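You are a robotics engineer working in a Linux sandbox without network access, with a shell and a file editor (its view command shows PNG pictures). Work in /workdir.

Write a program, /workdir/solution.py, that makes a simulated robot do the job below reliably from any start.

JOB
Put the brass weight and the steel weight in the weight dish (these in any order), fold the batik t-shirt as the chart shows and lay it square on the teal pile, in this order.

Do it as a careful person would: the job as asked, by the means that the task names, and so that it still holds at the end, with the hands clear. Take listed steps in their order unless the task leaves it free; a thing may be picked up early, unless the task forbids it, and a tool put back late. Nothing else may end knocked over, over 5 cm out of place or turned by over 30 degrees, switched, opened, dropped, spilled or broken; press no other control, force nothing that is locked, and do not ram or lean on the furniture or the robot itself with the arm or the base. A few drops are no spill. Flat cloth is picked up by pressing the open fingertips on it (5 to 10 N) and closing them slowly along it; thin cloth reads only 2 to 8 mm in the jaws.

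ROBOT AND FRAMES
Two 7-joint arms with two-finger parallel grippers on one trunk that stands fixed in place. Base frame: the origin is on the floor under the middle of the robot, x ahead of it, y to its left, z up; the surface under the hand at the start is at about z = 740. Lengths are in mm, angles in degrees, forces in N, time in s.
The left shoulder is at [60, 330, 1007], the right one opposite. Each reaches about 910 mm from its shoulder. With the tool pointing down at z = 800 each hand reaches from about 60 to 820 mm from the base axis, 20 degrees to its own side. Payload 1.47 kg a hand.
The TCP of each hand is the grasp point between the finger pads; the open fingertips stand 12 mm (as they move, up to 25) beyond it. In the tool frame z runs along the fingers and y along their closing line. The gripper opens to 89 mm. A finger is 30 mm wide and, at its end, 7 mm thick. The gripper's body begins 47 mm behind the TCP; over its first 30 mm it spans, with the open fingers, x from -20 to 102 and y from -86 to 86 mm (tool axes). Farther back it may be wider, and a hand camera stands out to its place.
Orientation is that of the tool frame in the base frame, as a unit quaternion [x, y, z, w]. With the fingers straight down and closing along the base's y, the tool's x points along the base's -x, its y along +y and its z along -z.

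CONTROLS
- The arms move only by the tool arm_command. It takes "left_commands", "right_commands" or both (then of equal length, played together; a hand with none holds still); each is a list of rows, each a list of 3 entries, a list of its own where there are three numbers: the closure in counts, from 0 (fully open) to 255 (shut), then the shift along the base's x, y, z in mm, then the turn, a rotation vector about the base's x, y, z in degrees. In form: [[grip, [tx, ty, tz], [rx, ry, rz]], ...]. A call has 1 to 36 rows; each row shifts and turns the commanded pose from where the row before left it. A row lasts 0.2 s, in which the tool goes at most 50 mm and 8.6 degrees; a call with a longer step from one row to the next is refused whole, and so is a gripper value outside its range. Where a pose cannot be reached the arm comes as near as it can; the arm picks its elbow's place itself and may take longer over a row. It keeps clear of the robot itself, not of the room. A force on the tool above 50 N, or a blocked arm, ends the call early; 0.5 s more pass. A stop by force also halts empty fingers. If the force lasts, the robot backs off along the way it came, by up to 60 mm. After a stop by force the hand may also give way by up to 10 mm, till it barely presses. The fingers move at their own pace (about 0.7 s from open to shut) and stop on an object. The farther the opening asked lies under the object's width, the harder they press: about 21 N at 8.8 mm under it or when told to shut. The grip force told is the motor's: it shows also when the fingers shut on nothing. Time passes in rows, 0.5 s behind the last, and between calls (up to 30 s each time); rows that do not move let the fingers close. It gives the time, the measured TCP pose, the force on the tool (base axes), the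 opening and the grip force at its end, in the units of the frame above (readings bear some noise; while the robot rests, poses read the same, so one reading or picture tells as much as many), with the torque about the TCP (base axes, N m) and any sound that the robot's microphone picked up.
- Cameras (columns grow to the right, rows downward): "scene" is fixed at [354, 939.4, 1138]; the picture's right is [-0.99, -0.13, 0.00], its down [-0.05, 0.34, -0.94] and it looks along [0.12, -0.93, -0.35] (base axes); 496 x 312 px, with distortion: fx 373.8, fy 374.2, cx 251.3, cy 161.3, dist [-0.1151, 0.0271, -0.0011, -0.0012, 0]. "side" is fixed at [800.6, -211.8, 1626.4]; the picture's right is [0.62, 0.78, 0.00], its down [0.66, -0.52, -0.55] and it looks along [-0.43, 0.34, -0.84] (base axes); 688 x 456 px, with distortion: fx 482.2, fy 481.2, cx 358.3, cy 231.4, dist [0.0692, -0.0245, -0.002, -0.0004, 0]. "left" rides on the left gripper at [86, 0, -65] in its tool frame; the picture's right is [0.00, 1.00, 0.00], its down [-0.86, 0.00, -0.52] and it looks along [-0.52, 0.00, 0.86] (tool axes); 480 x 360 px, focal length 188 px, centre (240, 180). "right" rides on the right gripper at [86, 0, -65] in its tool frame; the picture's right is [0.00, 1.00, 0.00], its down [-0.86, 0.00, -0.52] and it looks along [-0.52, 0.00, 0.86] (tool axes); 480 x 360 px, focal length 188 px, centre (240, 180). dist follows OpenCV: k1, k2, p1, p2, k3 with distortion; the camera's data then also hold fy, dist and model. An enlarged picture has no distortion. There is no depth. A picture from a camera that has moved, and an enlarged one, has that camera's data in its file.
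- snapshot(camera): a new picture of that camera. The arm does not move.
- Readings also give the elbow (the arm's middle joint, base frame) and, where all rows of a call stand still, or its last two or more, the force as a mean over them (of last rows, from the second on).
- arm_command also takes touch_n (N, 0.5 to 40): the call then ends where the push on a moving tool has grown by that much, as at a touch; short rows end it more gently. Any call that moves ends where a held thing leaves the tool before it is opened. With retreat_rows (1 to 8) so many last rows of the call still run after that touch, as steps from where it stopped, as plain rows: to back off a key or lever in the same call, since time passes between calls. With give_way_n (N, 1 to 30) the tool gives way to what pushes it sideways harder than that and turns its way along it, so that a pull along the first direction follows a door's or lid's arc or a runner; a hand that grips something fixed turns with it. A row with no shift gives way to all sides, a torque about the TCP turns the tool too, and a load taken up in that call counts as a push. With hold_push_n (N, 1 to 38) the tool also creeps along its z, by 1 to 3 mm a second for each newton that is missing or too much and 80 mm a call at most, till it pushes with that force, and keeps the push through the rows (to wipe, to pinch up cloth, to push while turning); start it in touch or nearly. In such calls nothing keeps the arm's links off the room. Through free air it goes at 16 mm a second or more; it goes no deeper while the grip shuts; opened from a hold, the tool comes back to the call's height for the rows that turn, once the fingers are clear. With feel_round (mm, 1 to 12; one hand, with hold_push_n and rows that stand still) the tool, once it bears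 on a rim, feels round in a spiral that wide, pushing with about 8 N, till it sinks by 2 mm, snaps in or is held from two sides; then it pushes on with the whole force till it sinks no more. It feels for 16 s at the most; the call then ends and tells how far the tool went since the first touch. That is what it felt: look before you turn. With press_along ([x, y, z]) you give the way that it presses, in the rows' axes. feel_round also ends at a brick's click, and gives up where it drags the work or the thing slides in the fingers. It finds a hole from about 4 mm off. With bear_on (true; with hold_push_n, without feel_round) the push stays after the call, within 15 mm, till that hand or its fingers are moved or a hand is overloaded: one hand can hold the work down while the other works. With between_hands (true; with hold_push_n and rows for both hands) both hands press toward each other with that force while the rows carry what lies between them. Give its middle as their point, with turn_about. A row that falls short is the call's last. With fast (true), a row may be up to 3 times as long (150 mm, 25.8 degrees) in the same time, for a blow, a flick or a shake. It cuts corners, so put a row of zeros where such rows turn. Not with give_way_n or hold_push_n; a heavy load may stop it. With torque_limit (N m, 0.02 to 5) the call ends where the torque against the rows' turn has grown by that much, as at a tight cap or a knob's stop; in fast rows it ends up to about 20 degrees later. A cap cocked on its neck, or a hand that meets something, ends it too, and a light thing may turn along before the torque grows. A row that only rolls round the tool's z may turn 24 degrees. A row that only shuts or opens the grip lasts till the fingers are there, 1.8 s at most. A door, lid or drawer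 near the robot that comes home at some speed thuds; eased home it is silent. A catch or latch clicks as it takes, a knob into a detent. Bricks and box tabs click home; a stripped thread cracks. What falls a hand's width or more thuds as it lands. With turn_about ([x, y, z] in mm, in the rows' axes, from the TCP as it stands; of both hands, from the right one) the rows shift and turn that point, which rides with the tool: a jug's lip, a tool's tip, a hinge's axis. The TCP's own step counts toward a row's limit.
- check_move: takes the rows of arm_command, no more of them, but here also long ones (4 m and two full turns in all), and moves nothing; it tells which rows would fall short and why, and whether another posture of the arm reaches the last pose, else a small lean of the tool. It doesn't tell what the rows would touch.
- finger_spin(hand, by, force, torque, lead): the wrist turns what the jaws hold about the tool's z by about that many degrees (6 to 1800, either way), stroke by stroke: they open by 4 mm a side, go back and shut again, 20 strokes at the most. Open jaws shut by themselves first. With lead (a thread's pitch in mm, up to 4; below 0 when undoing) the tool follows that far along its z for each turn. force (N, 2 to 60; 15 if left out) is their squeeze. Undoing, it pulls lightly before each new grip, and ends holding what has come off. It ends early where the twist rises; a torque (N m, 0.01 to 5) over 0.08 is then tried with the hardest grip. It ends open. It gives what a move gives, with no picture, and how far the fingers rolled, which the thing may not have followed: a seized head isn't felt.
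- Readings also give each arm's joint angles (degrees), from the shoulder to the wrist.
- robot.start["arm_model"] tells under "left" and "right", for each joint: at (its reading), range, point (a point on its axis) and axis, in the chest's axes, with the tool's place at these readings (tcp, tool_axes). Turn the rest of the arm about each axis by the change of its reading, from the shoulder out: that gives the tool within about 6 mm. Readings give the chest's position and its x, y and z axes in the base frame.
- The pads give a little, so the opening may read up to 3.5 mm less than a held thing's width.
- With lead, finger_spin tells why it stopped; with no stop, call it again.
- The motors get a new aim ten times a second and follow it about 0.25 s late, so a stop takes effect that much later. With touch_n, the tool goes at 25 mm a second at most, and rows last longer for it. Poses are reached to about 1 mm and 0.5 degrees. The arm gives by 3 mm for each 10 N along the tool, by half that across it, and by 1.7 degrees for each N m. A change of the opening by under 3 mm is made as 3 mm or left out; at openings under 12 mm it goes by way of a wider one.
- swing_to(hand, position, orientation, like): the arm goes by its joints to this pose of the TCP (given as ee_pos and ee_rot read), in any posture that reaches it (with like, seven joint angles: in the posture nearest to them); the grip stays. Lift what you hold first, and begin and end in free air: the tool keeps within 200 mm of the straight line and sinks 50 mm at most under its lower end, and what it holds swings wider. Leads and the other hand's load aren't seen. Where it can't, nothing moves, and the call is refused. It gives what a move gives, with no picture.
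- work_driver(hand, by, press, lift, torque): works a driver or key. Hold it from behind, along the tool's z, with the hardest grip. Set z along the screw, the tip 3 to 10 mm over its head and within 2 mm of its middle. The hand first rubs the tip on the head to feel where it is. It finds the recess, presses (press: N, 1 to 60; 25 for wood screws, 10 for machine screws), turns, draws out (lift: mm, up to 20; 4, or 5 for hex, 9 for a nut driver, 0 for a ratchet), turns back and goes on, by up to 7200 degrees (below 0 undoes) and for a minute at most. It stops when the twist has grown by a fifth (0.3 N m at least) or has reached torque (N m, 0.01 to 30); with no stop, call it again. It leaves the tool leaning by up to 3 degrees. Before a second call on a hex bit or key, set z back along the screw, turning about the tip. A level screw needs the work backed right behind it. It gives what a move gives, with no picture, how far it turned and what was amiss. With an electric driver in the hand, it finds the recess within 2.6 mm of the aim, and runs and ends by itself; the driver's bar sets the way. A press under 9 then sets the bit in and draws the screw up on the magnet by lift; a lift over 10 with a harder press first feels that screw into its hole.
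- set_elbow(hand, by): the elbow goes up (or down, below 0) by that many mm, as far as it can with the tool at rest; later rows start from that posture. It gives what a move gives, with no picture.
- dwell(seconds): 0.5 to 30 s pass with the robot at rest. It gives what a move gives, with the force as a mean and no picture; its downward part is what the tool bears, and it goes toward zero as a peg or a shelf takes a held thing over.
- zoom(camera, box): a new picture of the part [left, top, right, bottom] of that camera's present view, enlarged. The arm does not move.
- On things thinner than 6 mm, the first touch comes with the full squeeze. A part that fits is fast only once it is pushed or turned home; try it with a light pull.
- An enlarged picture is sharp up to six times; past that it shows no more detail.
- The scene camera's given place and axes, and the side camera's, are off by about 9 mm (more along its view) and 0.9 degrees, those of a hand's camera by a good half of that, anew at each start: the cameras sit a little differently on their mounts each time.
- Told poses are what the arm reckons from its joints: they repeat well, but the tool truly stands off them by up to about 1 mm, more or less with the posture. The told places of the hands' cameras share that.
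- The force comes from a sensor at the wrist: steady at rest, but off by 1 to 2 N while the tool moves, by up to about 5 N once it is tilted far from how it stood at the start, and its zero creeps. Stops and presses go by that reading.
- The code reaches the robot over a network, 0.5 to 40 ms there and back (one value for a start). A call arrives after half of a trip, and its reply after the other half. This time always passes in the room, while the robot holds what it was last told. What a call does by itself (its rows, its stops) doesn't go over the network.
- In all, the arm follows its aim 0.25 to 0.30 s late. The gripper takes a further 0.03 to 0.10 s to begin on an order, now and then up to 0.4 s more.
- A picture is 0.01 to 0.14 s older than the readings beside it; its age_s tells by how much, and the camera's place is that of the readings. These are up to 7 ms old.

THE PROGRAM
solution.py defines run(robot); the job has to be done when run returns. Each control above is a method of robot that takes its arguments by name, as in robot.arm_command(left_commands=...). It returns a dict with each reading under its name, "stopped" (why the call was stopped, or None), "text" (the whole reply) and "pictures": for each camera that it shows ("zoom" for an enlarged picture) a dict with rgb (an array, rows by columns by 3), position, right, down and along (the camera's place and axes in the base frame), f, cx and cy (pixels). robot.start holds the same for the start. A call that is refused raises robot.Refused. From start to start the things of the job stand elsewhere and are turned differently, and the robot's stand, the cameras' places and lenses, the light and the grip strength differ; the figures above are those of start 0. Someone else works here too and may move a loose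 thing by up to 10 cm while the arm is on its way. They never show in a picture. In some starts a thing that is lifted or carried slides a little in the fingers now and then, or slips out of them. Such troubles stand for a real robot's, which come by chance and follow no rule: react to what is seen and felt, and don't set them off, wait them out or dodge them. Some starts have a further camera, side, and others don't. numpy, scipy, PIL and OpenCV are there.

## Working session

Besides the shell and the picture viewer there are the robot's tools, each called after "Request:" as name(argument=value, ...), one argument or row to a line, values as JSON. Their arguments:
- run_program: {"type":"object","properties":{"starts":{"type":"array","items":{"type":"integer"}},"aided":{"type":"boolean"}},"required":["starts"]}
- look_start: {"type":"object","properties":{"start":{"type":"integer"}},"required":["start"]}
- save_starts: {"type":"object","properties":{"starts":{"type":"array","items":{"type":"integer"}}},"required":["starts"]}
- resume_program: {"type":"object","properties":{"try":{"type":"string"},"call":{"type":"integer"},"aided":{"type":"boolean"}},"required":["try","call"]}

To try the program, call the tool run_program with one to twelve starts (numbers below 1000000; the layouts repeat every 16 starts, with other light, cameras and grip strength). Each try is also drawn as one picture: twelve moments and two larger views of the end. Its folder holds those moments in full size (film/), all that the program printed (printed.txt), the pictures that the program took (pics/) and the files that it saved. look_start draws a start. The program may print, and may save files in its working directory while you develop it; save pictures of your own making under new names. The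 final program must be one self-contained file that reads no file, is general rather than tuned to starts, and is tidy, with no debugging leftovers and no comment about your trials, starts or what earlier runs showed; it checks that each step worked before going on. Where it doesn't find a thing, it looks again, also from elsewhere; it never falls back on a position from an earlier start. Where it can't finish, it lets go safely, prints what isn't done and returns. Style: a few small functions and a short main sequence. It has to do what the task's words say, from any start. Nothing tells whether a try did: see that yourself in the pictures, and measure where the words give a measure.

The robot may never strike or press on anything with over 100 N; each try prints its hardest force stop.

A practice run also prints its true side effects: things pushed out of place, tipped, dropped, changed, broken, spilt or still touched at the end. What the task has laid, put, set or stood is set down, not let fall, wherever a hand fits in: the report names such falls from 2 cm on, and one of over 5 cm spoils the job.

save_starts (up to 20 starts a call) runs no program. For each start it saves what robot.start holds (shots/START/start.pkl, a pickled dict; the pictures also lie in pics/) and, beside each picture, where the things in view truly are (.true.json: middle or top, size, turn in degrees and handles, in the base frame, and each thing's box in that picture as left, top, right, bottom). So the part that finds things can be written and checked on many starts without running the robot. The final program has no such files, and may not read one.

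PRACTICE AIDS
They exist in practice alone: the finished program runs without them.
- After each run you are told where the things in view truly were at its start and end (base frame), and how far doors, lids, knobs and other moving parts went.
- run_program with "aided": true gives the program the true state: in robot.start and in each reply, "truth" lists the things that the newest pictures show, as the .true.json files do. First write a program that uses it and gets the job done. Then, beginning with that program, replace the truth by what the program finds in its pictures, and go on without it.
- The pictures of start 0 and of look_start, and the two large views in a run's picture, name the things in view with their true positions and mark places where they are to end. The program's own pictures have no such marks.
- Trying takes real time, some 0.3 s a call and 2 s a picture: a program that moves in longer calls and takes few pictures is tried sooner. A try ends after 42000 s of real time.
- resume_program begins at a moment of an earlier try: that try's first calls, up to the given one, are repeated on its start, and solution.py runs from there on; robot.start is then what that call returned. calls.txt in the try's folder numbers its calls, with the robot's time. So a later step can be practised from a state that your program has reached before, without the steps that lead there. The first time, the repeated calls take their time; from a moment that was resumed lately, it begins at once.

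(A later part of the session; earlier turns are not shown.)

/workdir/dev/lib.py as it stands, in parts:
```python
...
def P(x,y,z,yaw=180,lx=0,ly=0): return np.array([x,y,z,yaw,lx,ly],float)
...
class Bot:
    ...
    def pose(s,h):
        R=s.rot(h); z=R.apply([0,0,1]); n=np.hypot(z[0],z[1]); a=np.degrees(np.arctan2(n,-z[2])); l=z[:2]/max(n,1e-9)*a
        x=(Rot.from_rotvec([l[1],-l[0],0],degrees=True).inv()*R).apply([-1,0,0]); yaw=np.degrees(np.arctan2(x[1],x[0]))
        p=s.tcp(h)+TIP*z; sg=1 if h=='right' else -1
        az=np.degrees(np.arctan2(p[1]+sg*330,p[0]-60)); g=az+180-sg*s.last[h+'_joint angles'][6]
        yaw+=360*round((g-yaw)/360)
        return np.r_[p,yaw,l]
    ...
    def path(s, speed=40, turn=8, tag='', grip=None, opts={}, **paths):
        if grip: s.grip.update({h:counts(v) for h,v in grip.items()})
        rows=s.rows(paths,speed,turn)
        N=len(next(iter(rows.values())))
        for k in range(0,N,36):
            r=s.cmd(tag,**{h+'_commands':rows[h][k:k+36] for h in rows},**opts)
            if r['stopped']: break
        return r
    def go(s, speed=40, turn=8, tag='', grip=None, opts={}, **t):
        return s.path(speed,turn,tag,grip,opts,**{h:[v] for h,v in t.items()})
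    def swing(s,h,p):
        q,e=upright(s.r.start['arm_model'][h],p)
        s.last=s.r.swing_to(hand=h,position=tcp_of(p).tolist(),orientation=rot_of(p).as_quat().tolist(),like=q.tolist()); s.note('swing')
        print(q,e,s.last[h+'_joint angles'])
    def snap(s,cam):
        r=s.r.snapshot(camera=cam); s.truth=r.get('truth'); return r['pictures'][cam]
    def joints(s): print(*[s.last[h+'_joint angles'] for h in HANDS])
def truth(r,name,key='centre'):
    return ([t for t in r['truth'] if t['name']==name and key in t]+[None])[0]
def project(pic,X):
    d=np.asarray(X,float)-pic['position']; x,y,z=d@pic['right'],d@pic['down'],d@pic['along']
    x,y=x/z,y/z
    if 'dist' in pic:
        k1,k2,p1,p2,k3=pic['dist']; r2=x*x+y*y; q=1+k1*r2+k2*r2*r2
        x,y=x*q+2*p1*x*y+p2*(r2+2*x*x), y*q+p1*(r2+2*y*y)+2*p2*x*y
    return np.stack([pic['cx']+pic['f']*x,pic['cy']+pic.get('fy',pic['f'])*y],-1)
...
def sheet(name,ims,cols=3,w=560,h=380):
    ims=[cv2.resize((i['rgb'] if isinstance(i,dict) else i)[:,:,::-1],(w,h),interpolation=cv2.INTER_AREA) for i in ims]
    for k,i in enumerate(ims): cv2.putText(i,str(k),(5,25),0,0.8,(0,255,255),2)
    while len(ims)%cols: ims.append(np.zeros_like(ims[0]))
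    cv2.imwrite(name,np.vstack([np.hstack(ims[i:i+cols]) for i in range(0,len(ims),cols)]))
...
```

Request:
run_program(
  starts=[0],
  aided=true,
)

```text
start 0: the program ran to its end; ended at 23 s after 15 calls; force stops 0; side effects: batik tee is still touched; picture: runs/006_start0/film.png
truly, at the start (base frame, mm): brass weight middle [390.0, 250.0, 758.0], turned -77.0 degrees; weight dish top [290.0, 350.0, 745.0], turned -90.0 degrees; steel weight middle [391.0, -211.0, 758.0], turned -109.0 degrees; batik t-shirt middle [456.0, 20.0, 742.0], its own corners (two of the hem, then the upper outer ends) [[224.0, 187.0, 742.0], [225.0, -146.0, 744.0], [571.0, -232.0, 743.0], [571.0, 273.0, 743.0]], the middle of its top edge [659.0, 20.0, 742.0], 100% lying open; weight dish middle [290.0, 350.0, 751.0], turned -90.0 degrees; folding chart middle [793.0, 91.0, 873.0], turned -94.0 degrees; folded batik t-shirt middle [345.0, -390.0, 771.0], turned -100.0 degrees; folded batik t-shirt middle [355.0, -393.0, 750.0], turned -103.0 degrees
truly, at the end (base frame, mm): brass weight middle [390.0, 250.0, 758.0], turned -77.0 degrees; weight dish top [290.0, 350.0, 745.0], turned -90.0 degrees; steel weight middle [391.0, -211.0, 758.0], turned -109.0 degrees; batik t-shirt middle [417.0, 22.0, 761.0], its own corners (two of the hem, then the upper outer ends) [[226.0, 179.0, 833.0], [226.0, -122.0, 815.0], [545.0, -221.0, 743.0], [507.0, 279.0, 742.0]], the middle of its top edge [613.0, 35.0, 742.0], 94% lying open; weight dish middle [290.0, 350.0, 751.0], turned -90.0 degrees; folded batik t-shirt middle [345.0, -390.0, 771.0], turned -100.0 degrees; folded batik t-shirt middle [355.0, -393.0, 750.0], turned -103.0 degrees
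[swing] t=3.1 real=17  | l [338.8 149.6 950.1 270.2  -0.2   0.2] F[ 0.5 -0.3  0.1] o=88.8 | r [ 457.9  -66.5 1003.4  360.1    0.     0. ] F[-0.3  0.   0. ] o=88.8
[ 32.8 -27.4  -0.  141.6   0.   65.8 122.8] 2.31783157082715e-12 [34.8, -27.2, -1.6, 141.3, -0.8, 66.1, 123.8]
[swing] t=7.5 real=39  | l [339.  149.7 950.3 270.2  -0.2   0.1] F[ 0.7 -0.1  0. ] o=88.8 | r [ 344.9 -109.6  950.3  180.1    0.     0. ] F[0.  0.2 0.1] o=88.8
[ 37.7 -21.5  -0.  136.9  -0.   64.6  37.7] 2.976346357689111e-13 [36.1, -21.5, 1.5, 136.9, 0.6, 64.6, 37.1]
[] t=8.8 real=47  | l [239.6 150.9 849.7 269.8   0.4  -0.1] F[ 0.3 -0.3  0.1] o=44.0 | r [ 244.7 -110.1  849.9  180.     0.1    0. ] F[0.  0.1 0.1] o=44.4
[] t=10.2 real=73  | l [238.5 150.3 744.4 269.8   0.    0.2] F[ 0.2 -0.5  0. ] o=44.0 | r [ 244.7 -110.8  744.8  180.    -0.1    0. ] F[-0.1  0.1  0.2] o=44.4
[39.2, -14.9, 7.6, 172.5, 4.9, 22.5, 131.9] [39.3, -8.4, 11.7, 166.0, 4.7, 22.3, 46.6]
[pinch] t=20.8 real=422  | l [241.1 147.3 741.8 269.8   0.3  -0.2] F[ 1.3 -2.   8.4] o=4.4 | r [ 246.3 -107.8  742.2  180.     0.1    0.6] F[-0.1  1.3  8.1] o=6.0
time: 20.8
left_ee_pos: [241.0, 147.4, 766.8]
left_ee_rot: [0.708, 0.706, 0.001, 0.003]
left_force: [1.3, -2.0, 8.4]
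left_mean force: [1.37, -1.5, 6.82]
left_moment: [0.01, -0.02, -0.01]
left_opening: 4.4
left_finger_force: 20.7
left_joint angles: [38.9, -13.5, 8.1, 172.1, 5.0, 21.0, 131.9]
left_elbow: [41.1, 336.1, 1304.1]
right_ee_pos: [246.3, -108.0, 767.2]
right_ee_rot: [1.0, 0.0, 0.001, -0.005]
right_force: [-0.1, 1.3, 8.1]
right_mean force: [-0.14, 1.29, 6.94]
right_moment: [0.05, 0.0, 0.0]
right_opening: 6.0
right_finger_force: 5.9
right_joint angles: [39.3, -7.4, 11.8, 165.9, 5.1, 20.9, 46.2]
right_elbow: [63.0, -313.0, 1304.0]
left joints allow a turn about the tool's z of: [360.0, -60.0]
right joints allow a turn about the tool's z of: [130.0, -230.0]
chest position: [-0.2, 0.0, 1006.9]
chest axes: [[1.0, 0.0, 0.0001], [0.0, 1.0, 0.0], [-0.0001, 0.0, 1.0]]
[] t=22.7 real=488  | l [235.8 150.7 826.8 270.3  -0.4  -0.1] F[ 0.6 -4.3 -0.4] o=4.4 | r [ 243.1 -111.7  827.   179.8   -0.3   -0.2] F[-0.3  4.1 -0.4] o=4.4
{'name': 'batik t-shirt', 'centre': [417.0, 22.0, 761.0], 'corners': [[226.0, 179.0, 833.0], [225.0, -122.0, 815.0], [545.0, -221.0, 743.0], [507.0, 279.0, 742.0]], 'top_z': 845.0, 'own_corners': [[226.0, 179.0, 833.0], [225.0, -122.0, 815.0], [545.0, -221.0, 743.0], [507.0, 279.0, 742.0]], 'lies_open': 0.94, 'neck': [613.0, 35.0, 742.0]}
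```

View /workdir/pics/e2.png

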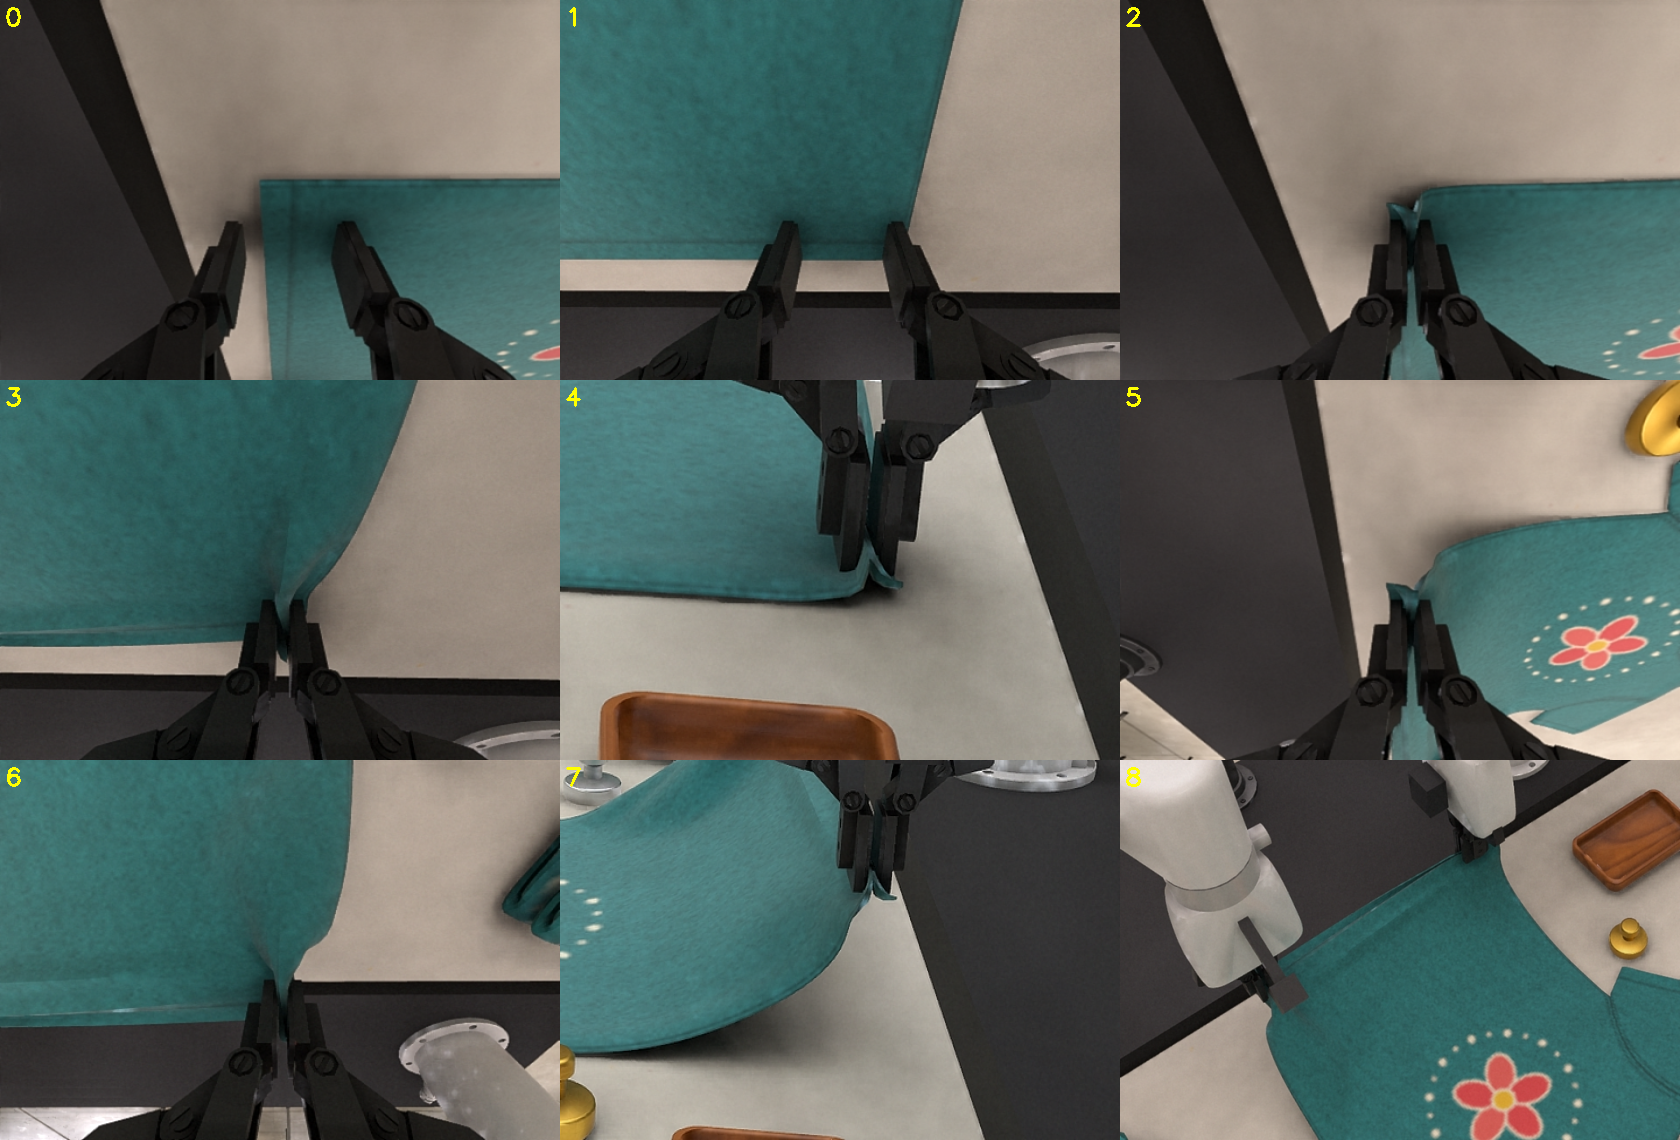

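```bash
uptime
```

```text
 12:44:17 up 33 min,  0 users,  load average: 0.17, 0.05, 0.01
```

```bash
cd /workdir; which gcc g++ cc clang rustc; python3 -c "import numba" ; mkdir -p data; cat > solution.py <<'EOF'
import sys; sys.path.insert(0,'/workdir/dev')
from lib import *
def run(robot):
    print('begin',time.time(),os.getcwd(),os.getpid())
    b=Bot(robot); S=robot.start
    print(b.pose('left'),b.pose('right')); b.joints()
    c=np.array(truth(S,'batik t-shirt')['centre'])
    out={'start':S,'views':[]}
    def shoot(h):
        out['views'].append((h,b.pose(h),b.snap(h)))
    b.swing('left',P(420,200,1060,270)); b.swing('right',P(420,-250,1060,90))
    shoot('left'); shoot('right')
    b.go(left=P(c[0]+60,c[1]+130,1060,180),right=P(c[0]+20,c[1]-400,1060,180)); shoot('left'); shoot('right')
    b.go(left=P(c[0],c[1]-40,1020,90),right=P(c[0],c[1]-450,950,90)); shoot('left'); shoot('right')
    b.go(left=P(c[0],c[1]+330,950,180),right=P(c[0]+60,c[1]-120,1060,180)); shoot('left'); shoot('right')
    b.go(left=P(c[0]-100,c[1]+330,900,180),right=P(c[0],c[1]+40,1020,270)); shoot('left'); shoot('right')
    pickle.dump(out,open('survey.pkl','wb'))
    print('end',time.time())
EOF
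```

```text
which: no gcc in (/usr/local/sbin:/usr/local/bin:/usr/sbin:/usr/bin:/sbin:/bin)
which: no g++ in (/usr/local/sbin:/usr/local/bin:/usr/sbin:/usr/bin:/sbin:/bin)
which: no cc in (/usr/local/sbin:/usr/local/bin:/usr/sbin:/usr/bin:/sbin:/bin)
which: no clang in (/usr/local/sbin:/usr/local/bin:/usr/sbin:/usr/bin:/sbin:/bin)
which: no rustc in (/usr/local/sbin:/usr/local/bin:/usr/sbin:/usr/bin:/sbin:/bin)
Traceback (most recent call last):
  File "<string>", line 1, in <module>
    import numba
ModuleNotFoundError: No module named 'numba'
```

Request:
run_program(
  starts=[0,1,6,9,12,14],
  aided=true,
)

```text
start 0: the program ran to its end; ended at 21 s after 16 calls; force stops 0; side effects: none; picture: runs/007_start0/film.png
truly, at the start (base frame, mm): brass weight middle [390.0, 250.0, 758.0], turned -77.0 degrees; weight dish top [290.0, 350.0, 745.0], turned -90.0 degrees; steel weight middle [391.0, -211.0, 758.0], turned -109.0 degrees; batik t-shirt middle [456.0, 20.0, 742.0], its own corners (two of the hem, then the upper outer ends) [[224.0, 187.0, 742.0], [225.0, -146.0, 744.0], [571.0, -232.0, 743.0], [571.0, 273.0, 743.0]], the middle of its top edge [659.0, 20.0, 742.0], 100% lying open; weight dish middle [290.0, 350.0, 751.0], turned -90.0 degrees; folding chart middle [793.0, 91.0, 873.0], turned -94.0 degrees; folded batik t-shirt middle [345.0, -390.0, 771.0], turned -100.0 degrees; folded batik t-shirt middle [355.0, -393.0, 750.0], turned -103.0 degrees
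truly, at the end (base frame, mm): brass weight middle [390.0, 250.0, 758.0], turned -77.0 degrees; weight dish top [290.0, 350.0, 745.0], turned -90.0 degrees; steel weight middle [391.0, -211.0, 758.0], turned -109.0 degrees; batik t-shirt middle [456.0, 20.0, 742.0], its own corners (two of the hem, then the upper outer ends) [[224.0, 187.0, 742.0], [225.0, -146.0, 744.0], [571.0, -232.0, 743.0], [571.0, 273.0, 743.0]], the middle of its top edge [659.0, 20.0, 742.0], 100% lying open; weight dish middle [290.0, 350.0, 751.0], turned -90.0 degrees; folding chart middle [793.0, 91.0, 873.0], turned -94.0 degrees
begin 1798462007.7760756 /workdir/runs/007_start0 1351
[ 491.8  389.1 1006.6  360.     0.     0. ] [ 457.9  -66.4 1003.4  360.1    0.     0. ]
[-81.4, -22.0, 63.5, 114.5, 20.1, 76.5, 155.5] [28.3, -0.3, 5.2, 107.2, 0.1, 73.1, -146.6]
[swing] t=2.8 real=7  | l [ 420.2  200.2 1059.7  269.9    0.1    0.1] F[ 0.3  0.1 -0.2] o=88.8 | r [ 457.9  -66.4 1003.4  360.1    0.     0. ] F[ 0.1  0.1 -0.2] o=88.8
[ 19.9 -18.5  -0.  116.3   0.   82.2 109.9] 1.4365901163765376e-13 [20.1, -18.6, -0.2, 116.4, -0.2, 82.0, 109.9]
[swing] t=8.4 real=29  | l [ 420.4  200.3 1059.9  270.     0.2    0.1] F[ 0.3 -0.4 -0.1] o=88.8 | r [ 420.1 -250.  1060.1   89.8    0.1   -0.2] F[-0.3  0.3 -0.1] o=88.8
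[ 12.5 -21.2   0.  118.6  -0.   82.6 102.5] 3.998390301332115e-13 [12.1, -21.2, 0.5, 118.6, 0.0, 82.5, 102.7]
[] t=11.5 real=39  | l [ 516.   150.  1060.6  179.9   -0.3    0.1] F[ 0.1  0.  -0.1] o=88.8 | r [ 476.1 -379.5 1060.5  180.1   -0.3   -0. ] F[-0.3  0.4 -0.1] o=88.8
[] t=14.5 real=51  | l [ 455.5  -21.3 1019.2   90.     0.4   -0.2] F[ 0.1 -0.2  0. ] o=88.8 | r [ 456.  -430.   950.    89.7   -0.2    0.1] F[-0.1  0.2  0.2] o=88.8
[] t=17.5 real=63  | l [456.9 350.2 949.6 180.2   0.1  -0.2] F[ 0.1 -0.2  0.4] o=88.8 | r [ 516.   -99.7 1060.2  180.3   -0.     0.3] F[-0.1  0.   0.2] o=88.8
[] t=20.5 real=76  | l [356.5 350.2 900.1 180.1   0.2  -0.1] F[0.4 0.2 0.3] o=88.8 | r [ 456.1   59.7 1018.8  270.2    0.2    0. ] F[-0.1 -0.1 -0.4] o=88.8
end 1798462086.3218088

start 1: the program ran to its end; ended at 22 s after 16 calls; force stops 0; side effects: none; picture: runs/007_start1/film.png
truly, at the start (base frame, mm): brass weight middle [386.0, -13.0, 760.0], turned -96.0 degrees; weight dish top [390.0, 200.0, 745.0], turned -90.0 degrees; steel weight middle [491.0, -357.0, 758.0], turned -71.0 degrees; batik t-shirt middle [556.0, -130.0, 742.0], its own corners (two of the hem, then the upper outer ends) [[324.0, 37.0, 742.0], [325.0, -296.0, 742.0], [671.0, -382.0, 743.0], [671.0, 123.0, 743.0]], the middle of its top edge [759.0, -130.0, 742.0], 100% lying open; weight dish middle [390.0, 200.0, 751.0], turned -90.0 degrees; folded batik t-shirt middle [514.0, -592.0, 771.0], turned -76.0 degrees; folded batik t-shirt middle [524.0, -579.0, 750.0], turned -79.0 degrees
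truly, at the end (base frame, mm): brass weight middle [386.0, -13.0, 760.0], turned -96.0 degrees; weight dish top [390.0, 200.0, 745.0], turned -90.0 degrees; steel weight middle [491.0, -357.0, 758.0], turned -71.0 degrees; batik t-shirt middle [556.0, -130.0, 742.0], its own corners (two of the hem, then the upper outer ends) [[324.0, 37.0, 742.0], [325.0, -296.0, 742.0], [671.0, -382.0, 743.0], [671.0, 123.0, 743.0]], the middle of its top edge [759.0, -130.0, 742.0], 100% lying open; weight dish middle [390.0, 200.0, 751.0], turned -90.0 degrees; folding chart middle [911.0, -235.0, 873.0], turned -89.0 degrees
begin 1798462008.1258621 /workdir/runs/007_start1 1362
[456.8  73.3 992.1   0.    0.    0. ] [ 493.3 -363.   973.5  359.8   -0.1    0. ]
[28.9, -0.9, 4.0, 109.7, 0.0, 71.3, -147.1] [78.4, -30.7, -69.9, 118.6, -29.7, 75.2, -160.0]
[swing] t=5.8 real=17  | l [ 419.6  200.2 1060.2  269.9   -0.2    0. ] F[ 0.  -0.2 -0.2] o=88.8 | r [ 493.4 -363.   973.5  359.8   -0.1    0. ] F[ 0.  -0.1 -0.3] o=88.8
[ 19.8 -18.5   0.  116.3  -0.   82.2 109.8] 2.9830799615096607e-13 [19.1, -18.5, 0.6, 116.2, 0.2, 82.4, 109.6]
[swing] t=11.7 real=32  | l [ 420.   200.  1060.2  269.9   -0.1    0.1] F[ 0.  -0.1  0.1] o=88.8 | r [ 420.4 -250.3 1059.9   89.8   -0.1   -0.1] F[ 0.  -0.1 -0.1] o=88.8
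[ 12.5 -21.2  -0.  118.6  -0.   82.6 102.5] 5.922433485007905e-13 [13.6, -21.0, -0.8, 118.4, -0.4, 82.7, 103.0]
[] t=14.9 real=45  | l [ 609.1    5.8 1058.7  182.9   -0.1    0.1] F[ 0.1  0.  -0.1] o=88.8 | r [ 575.9 -530.3 1059.6  180.3   -0.1   -0.1] F[ 0.  -0.5 -0.4] o=88.8 left  row 12 (row 12: the arm is stretched; short by 9.0 mm and 3.0 degrees)
[] t=16.2 real=52  | l [ 601.1  -15.5 1053.6  171.4    0.1   -0.2] F[ 0.2 -0.2  0. ] o=88.8 | r [ 572.8 -537.7 1041.9  165.1   -0.2    0. ] F[-0.1  0.1 -0.3] o=88.8 left  row 2 (row 2: the arm is stretched; short by 8.0 mm and 4.0 degrees)
[] t=18.7 real=61  | l [555.4 200.2 950.9 179.8   0.    0. ] F[ 0.3 -0.5  0.1] o=88.8 | r [ 615.6 -250.2 1060.1  180.     0.2   -0.1] F[-0.2  0.   0. ] o=88.8
[] t=21.7 real=74  | l [456.3 199.5 900.3 180.3   0.    0. ] F[ 0.2 -0.3  0. ] o=88.8 | r [ 555.7  -89.3 1020.   270.2   -0.1   -0.2] F[-0.1  0.2 -0.3] o=88.8
end 1798462083.3930783

start 6: the program ran to its end; ended at 22 s after 16 calls; force stops 0; side effects: none; picture: runs/007_start6/film.png
truly, at the start (base frame, mm): brass weight middle [469.0, 188.0, 758.0], turned -91.0 degrees; weight dish top [440.0, 300.0, 745.0], turned -90.0 degrees; steel weight middle [449.0, -236.0, 758.0], turned -62.0 degrees; batik t-shirt middle [606.0, -30.0, 742.0], its own corners (two of the hem, then the upper outer ends) [[375.0, 137.0, 742.0], [375.0, -196.0, 742.0], [721.0, -282.0, 743.0], [721.0, 223.0, 743.0]], the middle of its top edge [809.0, -30.0, 742.0], 100% lying open; weight dish middle [440.0, 300.0, 751.0], turned -90.0 degrees; folded batik t-shirt middle [537.0, -445.0, 771.0], turned -73.0 degrees; folded batik t-shirt middle [546.0, -434.0, 750.0], turned -75.0 degrees
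truly, at the end (base frame, mm): brass weight middle [469.0, 188.0, 758.0], turned -91.0 degrees; weight dish top [440.0, 300.0, 745.0], turned -90.0 degrees; steel weight middle [449.0, -236.0, 758.0], turned -62.0 degrees; batik t-shirt middle [606.0, -30.0, 742.0], its own corners (two of the hem, then the upper outer ends) [[375.0, 137.0, 742.0], [375.0, -196.0, 742.0], [721.0, -282.0, 743.0], [721.0, 223.0, 743.0]], the middle of its top edge [809.0, -30.0, 742.0], 100% lying open; weight dish middle [440.0, 300.0, 751.0], turned -90.0 degrees; folding chart middle [972.0, -145.0, 873.0], turned -97.0 degrees
begin 1798462007.7125907 /workdir/runs/007_start6 1344
[470.6 266.6 977.8   0.1   0.1   0. ] [ 438.8 -146.2  962.2  360.1    0.     0. ]
[77.9, -25.9, -59.5, 122.4, -23.2, 72.8, -151.6] [83.6, -17.1, -52.6, 123.9, -14.7, 67.4, -142.1]
[swing] t=5.9 real=17  | l [ 419.9  199.9 1060.   270.     0.     0.2] F[0.1 0.  0.2] o=88.8 | r [ 438.8 -146.2  962.2  360.1    0.     0. ] F[0.  0.  0.2] o=88.8
[ 19.9 -18.5  -0.  116.3   0.   82.2 109.9] 3.2369608219937735e-13 [23.0, -18.4, -2.5, 116.2, -1.0, 82.3, 110.8]
[swing] t=11.4 real=30  | l [ 419.7  200.  1059.9  269.9    0.     0.2] F[-0.1  0.1 -0.3] o=88.8 | r [ 420.2 -250.3 1059.8   90.     0.2   -0.2] F[ 0.1 -0.1 -0.1] o=88.8
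[ 12.5 -21.2  -0.  118.6   0.   82.6 102.5] 3.90806289960567e-13 [14.3, -21.3, -1.4, 118.7, -0.6, 82.4, 103.1]
[] t=14.6 real=42  | l [ 656.   104.7 1058.8  183.3   -0.1    0.2] F[-0.2  0.2 -0.2] o=88.8 | r [ 626.3 -430.4 1060.1  179.9   -0.2   -0.2] F[ 0.5 -0.6  0.3] o=88.8 left  row 12 (row 12: the arm is stretched; short by 11.0 mm and 3.0 degrees)
[] t=16.6 real=52  | l [ 629.5   17.1 1039.9  136.6    0.2   -0.2] F[-0.3  0.3  0.3] o=88.8 | r [ 614.3 -458.2  995.8  127.2   -0.3   -0.1] F[ 0.1 -0.1 -0.1] o=88.8 left  row 7 (row 7: the arm is stretched; short by 16.0 mm and 8.0 degrees)
[] t=19.0 real=61  | l [606.4 299.7 950.  180.    0.2  -0.3] F[ 0.  -0.2  0.1] o=88.8 | r [ 666.  -150.8 1059.8  180.5   -0.     0.3] F[-0.2  0.   0.3] o=88.8
[] t=22.2 real=74  | l [505.6 300.5 899.5 180.   -0.1   0.2] F[0.4 0.2 0.2] o=88.8 | r [ 605.9   10.3 1020.7  270.    -0.1    0.2] F[-0.1 -0.2  0. ] o=88.8
end 1798462083.6987023

start 9: the program ran to its end; ended at 24 s after 16 calls; force stops 0; side effects: none; picture: runs/007_start9/film.png
truly, at the start (base frame, mm): brass weight middle [441.0, 124.0, 758.0], turned -69.0 degrees; weight dish top [340.0, 250.0, 745.0], turned -90.0 degrees; steel weight middle [372.0, -291.0, 758.0], turned -81.0 degrees; batik t-shirt middle [506.0, -80.0, 742.0], its own corners (two of the hem, then the upper outer ends) [[275.0, 87.0, 742.0], [275.0, -246.0, 742.0], [621.0, -332.0, 743.0], [621.0, 173.0, 743.0]], the middle of its top edge [709.0, -80.0, 742.0], 100% lying open; weight dish middle [340.0, 250.0, 751.0], turned -90.0 degrees; folded batik t-shirt middle [479.0, -557.0, 771.0], turned -82.0 degrees
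truly, at the end (base frame, mm): brass weight middle [441.0, 124.0, 758.0], turned -69.0 degrees; weight dish top [340.0, 250.0, 745.0], turned -90.0 degrees; steel weight middle [372.0, -291.0, 758.0], turned -81.0 degrees; batik t-shirt middle [506.0, -80.0, 742.0], its own corners (two of the hem, then the upper outer ends) [[275.0, 87.0, 742.0], [275.0, -246.0, 742.0], [621.0, -332.0, 743.0], [621.0, 173.0, 743.0]], the middle of its top edge [709.0, -80.0, 742.0], 100% lying open; weight dish middle [340.0, 250.0, 751.0], turned -90.0 degrees; folding chart middle [843.0, -25.0, 873.0], turned -86.0 degrees
begin 1798462007.9880624 /workdir/runs/007_start9 1354
[437.7 150.1 966.    0.    0.    0. ] [ 414.3 -206.1 1013.3  360.     0.     0. ]
[39.6, -10.9, -13.1, 124.3, -2.7, 66.4, -152.3] [80.2, -33.3, -47.7, 124.1, -24.4, 80.6, -138.1]
[swing] t=5.9 real=15  | l [ 419.8  199.7 1059.9  270.1    0.     0. ] F[ 0.2 -0.1  0.2] o=88.8 | r [ 414.3 -206.1 1013.3  360.     0.     0. ] F[-0.1  0.4  0. ] o=88.8
[ 19.9 -18.5   0.  116.3   0.   82.2 109.9] 6.027348177266765e-13 [18.8, -18.5, 0.9, 116.3, 0.3, 82.1, 109.8]
[swing] t=11.3 real=33  | l [ 419.8  199.6 1059.8  270.     0.     0. ] F[ 0.1 -0.2  0.1] o=88.8 | r [ 420.4 -249.9 1060.2   90.     0.1    0.1] F[-0.1  0.   0.3] o=88.8
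[ 12.5 -21.2  -0.  118.6   0.   82.6 102.5] 5.328964699819434e-13 [14.5, -21.2, -1.6, 118.6, -0.5, 82.5, 103.1]
[] t=14.3 real=44  | l [ 566.4   50.1 1060.4  180.     0.     0.1] F[-0.2 -0.5  0.1] o=88.8 | r [ 525.7 -480.6 1060.2  180.    -0.2    0. ] F[-0.1  0.1  0.1] o=88.8
[] t=17.5 real=56  | l [ 506.1 -120.5 1019.1   89.9   -0.3    0. ] F[0.1 0.1 0.3] o=88.8 | r [ 505.5 -529.9  949.7   89.7   -0.1   -0.6] F[-0.1  0.2 -0.1] o=88.8
[] t=20.5 real=69  | l [506.5 250.8 950.5 180.2  -0.    0.3] F[ 0.  -0.1  0. ] o=88.8 | r [ 565.5 -199.6 1060.7  180.5   -0.1   -0.1] F[ 0.1 -0.4 -0.4] o=88.8
[] t=23.5 real=78  | l [405.2 249.1 899.2 180.1   0.    0. ] F[0.  0.2 0.2] o=88.8 | r [ 505.   -40.  1019.4  270.1   -0.2   -0.3] F[-0.3  0.  -0.2] o=88.8
end 1798462088.1493201

start 12: the program ran to its end; ended at 23 s after 16 calls; force stops 0; side effects: none; picture: runs/007_start12/film.png
truly, at the start (base frame, mm): brass weight middle [387.0, 69.0, 758.0], turned -106.0 degrees; weight dish top [390.0, 200.0, 745.0], turned -90.0 degrees; steel weight middle [384.0, -251.0, 760.0], turned -85.0 degrees; batik t-shirt middle [556.0, -130.0, 742.0], its own corners (two of the hem, then the upper outer ends) [[325.0, 37.0, 742.0], [325.0, -296.0, 743.0], [671.0, -382.0, 743.0], [671.0, 123.0, 743.0]], the middle of its top edge [759.0, -130.0, 742.0], 100% lying open; weight dish middle [390.0, 200.0, 751.0], turned -90.0 degrees
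truly, at the end (base frame, mm): brass weight middle [387.0, 69.0, 758.0], turned -106.0 degrees; weight dish top [390.0, 200.0, 745.0], turned -90.0 degrees; steel weight middle [384.0, -251.0, 760.0], turned -85.0 degrees; batik t-shirt middle [556.0, -130.0, 742.0], its own corners (two of the hem, then the upper outer ends) [[325.0, 37.0, 742.0], [325.0, -296.0, 743.0], [671.0, -382.0, 743.0], [671.0, 123.0, 743.0]], the middle of its top edge [759.0, -130.0, 742.0], 100% lying open; weight dish middle [390.0, 200.0, 751.0], turned -90.0 degrees; folding chart middle [900.0, -202.0, 873.0], turned -90.0 degrees
begin 1798462008.3094857 /workdir/runs/007_start12 1366
[448.6 111.7 979.6   0.    0.    0. ] [ 424.7 -184.8 1016.3  359.9   -0.    -0.1]
[27.0, -5.7, 2.3, 117.0, 0.2, 68.7, -150.8] [81.3, -27.8, -48.5, 121.0, -20.9, 79.0, -139.3]
[swing] t=5.9 real=19  | l [ 420.2  200.1 1059.8  270.     0.2    0.1] F[0.2 0.  0. ] o=88.8 | r [ 424.7 -184.7 1016.3  359.9   -0.    -0.1] F[-0.2  0.1 -0.1] o=88.8
[ 19.9 -18.5   0.  116.3   0.   82.2 109.9] 4.1852190487273353e-13 [18.8, -18.6, 0.9, 116.4, 0.2, 82.0, 109.6]
[swing] t=11.4 real=32  | l [ 420.3  200.  1059.8  270.     0.2    0.1] F[ 0.2 -0.1 -0.2] o=88.8 | r [ 419.9 -249.7 1060.2   89.9   -0.1    0.1] F[0.1 0.2 0. ] o=88.8
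[ 12.5 -21.2   0.  118.6   0.   82.6 102.5] 3.8307799813845555e-13 [13.4, -21.1, -0.8, 118.5, -0.2, 82.7, 102.9]
[] t=14.5 real=46  | l [ 608.9    6.7 1059.9  182.7    0.1    0.1] F[-0.7 -0.3  0. ] o=88.8 | r [ 576.  -530.2 1060.2  180.5   -0.     0.3] F[-0.2  0.  -0.1] o=88.8 left  row 12 (row 12: the arm is stretched; short by 10.0 mm and 3.0 degrees)
[] t=15.9 real=52  | l [ 597.6  -21.9 1052.2  167.4    0.3   -0. ] F[ 0.3 -0.2  0.1] o=88.8 | r [ 570.4 -543.4 1032.5  157.3   -0.1   -0.1] F[-0.1 -0.1 -0.1] o=88.8 left  row 3 (row 3: the arm is stretched; short by 16.0 mm and 8.0 degrees)
[] t=19.1 real=61  | l [556.3 200.3 949.3 179.9   0.1  -0. ] F[ 0.4  0.1 -0.1] o=88.8 | r [ 616.  -249.9 1059.4  180.2    0.1    0. ] F[-0.1  0.  -0.1] o=88.8
[] t=23.0 real=76  | l [455.6 199.7 900.4 179.9  -0.3   0.3] F[0.2 0.3 0.2] o=88.8 | r [ 556.5  -90.  1020.2  269.8   -0.1   -0.1] F[-0.1 -0.2 -0.1] o=88.8
end 1798462085.7718751

start 14: the program ran to its end; ended at 24 s after 16 calls; force stops 0; side effects: none; picture: runs/007_start14/film.png
truly, at the start (base frame, mm): brass weight middle [381.0, 196.0, 758.0], turned -74.0 degrees; weight dish top [290.0, 300.0, 745.0], turned -90.0 degrees; steel weight middle [280.0, -150.0, 760.0], turned -90.0 degrees; batik t-shirt middle [456.0, -30.0, 742.0], its own corners (two of the hem, then the upper outer ends) [[225.0, 136.0, 742.0], [225.0, -196.0, 743.0], [571.0, -282.0, 743.0], [571.0, 222.0, 743.0]], the middle of its top edge [659.0, -30.0, 742.0], 100% lying open; weight dish middle [290.0, 300.0, 751.0], turned -90.0 degrees
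truly, at the end (base frame, mm): brass weight middle [381.0, 196.0, 758.0], turned -74.0 degrees; weight dish top [290.0, 300.0, 745.0], turned -90.0 degrees; steel weight middle [280.0, -150.0, 760.0], turned -90.0 degrees; batik t-shirt middle [456.0, -30.0, 742.0], its own corners (two of the hem, then the upper outer ends) [[225.0, 136.0, 742.0], [225.0, -196.0, 743.0], [571.0, -282.0, 743.0], [571.0, 222.0, 743.0]], the middle of its top edge [659.0, -30.0, 742.0], 100% lying open; weight dish middle [290.0, 300.0, 751.0], turned -90.0 degrees; folding chart middle [835.0, 47.0, 873.0], turned -78.0 degrees
begin 1798462007.0984988 /workdir/runs/007_start14 1326
[ 384.6  257.1 1057.3    0.     0.     0. ] [ 387.4  -58.4 1042.1  360.     0.     0. ]
[59.3, -35.8, -33.1, 123.8, -18.7, 87.5, -147.7] [36.1, -10.5, 3.2, 111.8, 0.6, 78.7, -140.8]
[swing] t=5.8 real=14  | l [ 420.1  200.1 1059.6  270.     0.1    0.1] F[ 0.1 -0.1 -0.1] o=88.7 | r [ 387.4  -58.3 1042.1  360.     0.     0. ] F[ 0.1 -0.3 -0.1] o=88.7
[ 19.9 -18.5  -0.  116.3  -0.   82.2 109.9] 1.9327449339649824e-13 [17.9, -18.5, 1.6, 116.4, 0.4, 82.1, 109.5]
[swing] t=11.3 real=27  | l [ 420.1  200.  1059.6  270.     0.1    0.1] F[-0.2  0.2  0.1] o=88.7 | r [ 419.9 -250.1 1059.7   89.8    0.2   -0. ] F[ 0.1 -0.3 -0.5] o=88.7
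[ 12.5 -21.2   0.  118.6   0.   82.6 102.5] 5.148607055960655e-13 [11.9, -21.4, 0.5, 118.8, 0.2, 82.4, 102.4]
[] t=14.6 real=39  | l [ 515.9  100.4 1059.9  180.1    0.1    0.1] F[ 0.1  0.1 -0.1] o=88.7 | r [ 476.6 -430.5 1059.7  180.1   -0.1   -0.3] F[-0.1 -0.2 -0.3] o=88.7
[] t=17.6 real=52  | l [ 456.2  -70.  1020.6   89.8   -0.1    0.4] F[ 0.3 -0.1  0. ] o=88.7 | r [ 455.9 -478.8  950.7   89.8    0.1   -0.1] F[ 0.1 -0.2 -0.5] o=88.7
[] t=20.9 real=65  | l [456.1 301.1 949.4 179.8   0.2  -0. ] F[ 0.1  0.  -0.2] o=88.7 | r [ 515.6 -150.1 1060.   180.2    0.2    0.2] F[-0.1 -0.3 -0.4] o=88.7
[] t=23.9 real=75  | l [356.2 299.  899.8 180.2   0.3   0. ] F[-0.1  0.  -0.1] o=88.7 | r [ 456.2   10.3 1020.6  269.8    0.2   -0.4] F[ 0.  -0.4 -0.2] o=88.7
end 1798462083.9197478
```

```bash
cd /workdir; cat >> dev/lib.py <<'EOF'
def ortho(pic,x0,x1,y0,y1,z=742.,s=1.):
    """top view: rows go from x1 (top) down to x0, columns from y1 (left) to y0"""
    X,Y=np.meshgrid(np.arange(x1,x0,-s),np.arange(y1,y0,-s),indexing='ij')
    Pw=np.stack([X,Y,np.full_like(X,z,dtype=float)],-1)
    uv=project(pic,Pw).astype(np.float32)
    uv[((Pw-pic['position'])@pic['along'])<10]=-10
    return cv2.remap(pic['rgb'],uv[...,0]-.5,uv[...,1]-.5,cv2.INTER_LINEAR)
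def grid(im,x1,y1,s=1.,step=50):
    im=im.copy(); H,W=im.shape[:2]
    for x in range(int(x1//step*step),int(x1-H*s),-step):
        r=int((x1-x)/s); im[r,::3]=(255,255,0); cv2.putText(im,str(x),(2,r-2),0,.35,(255,255,255))
    for y in range(int(y1//step*step),int(y1-W*s),-step):
        c=int((y1-y)/s); im[::3,c]=(255,255,0); cv2.putText(im,str(y),(c+1,10),0,.35,(255,255,255))
    return im
EOF
python3 - <<'EOF'
import sys; sys.path.insert(0,'/workdir/dev')
from lib import *
d=pickle.load(open('/workdir/runs/007_start6/survey.pkl','rb'))
sheet('/workdir/pics/v.png',[v[2] for v in d['views']],cols=4,w=440,h=330)
ims=[]
for s in (0,1,6,9,12,14):
    d=pickle.load(open(f'/workdir/runs/007_start{s}/survey.pkl','rb'))
    ims.append(grid(ortho(d['views'][7][2],100,1000,-800,500,s=2),1000,500,2,100))
sheet('/workdir/pics/v2.png',ims,w=650,h=450)
EOF
```

```text
(no output)
```

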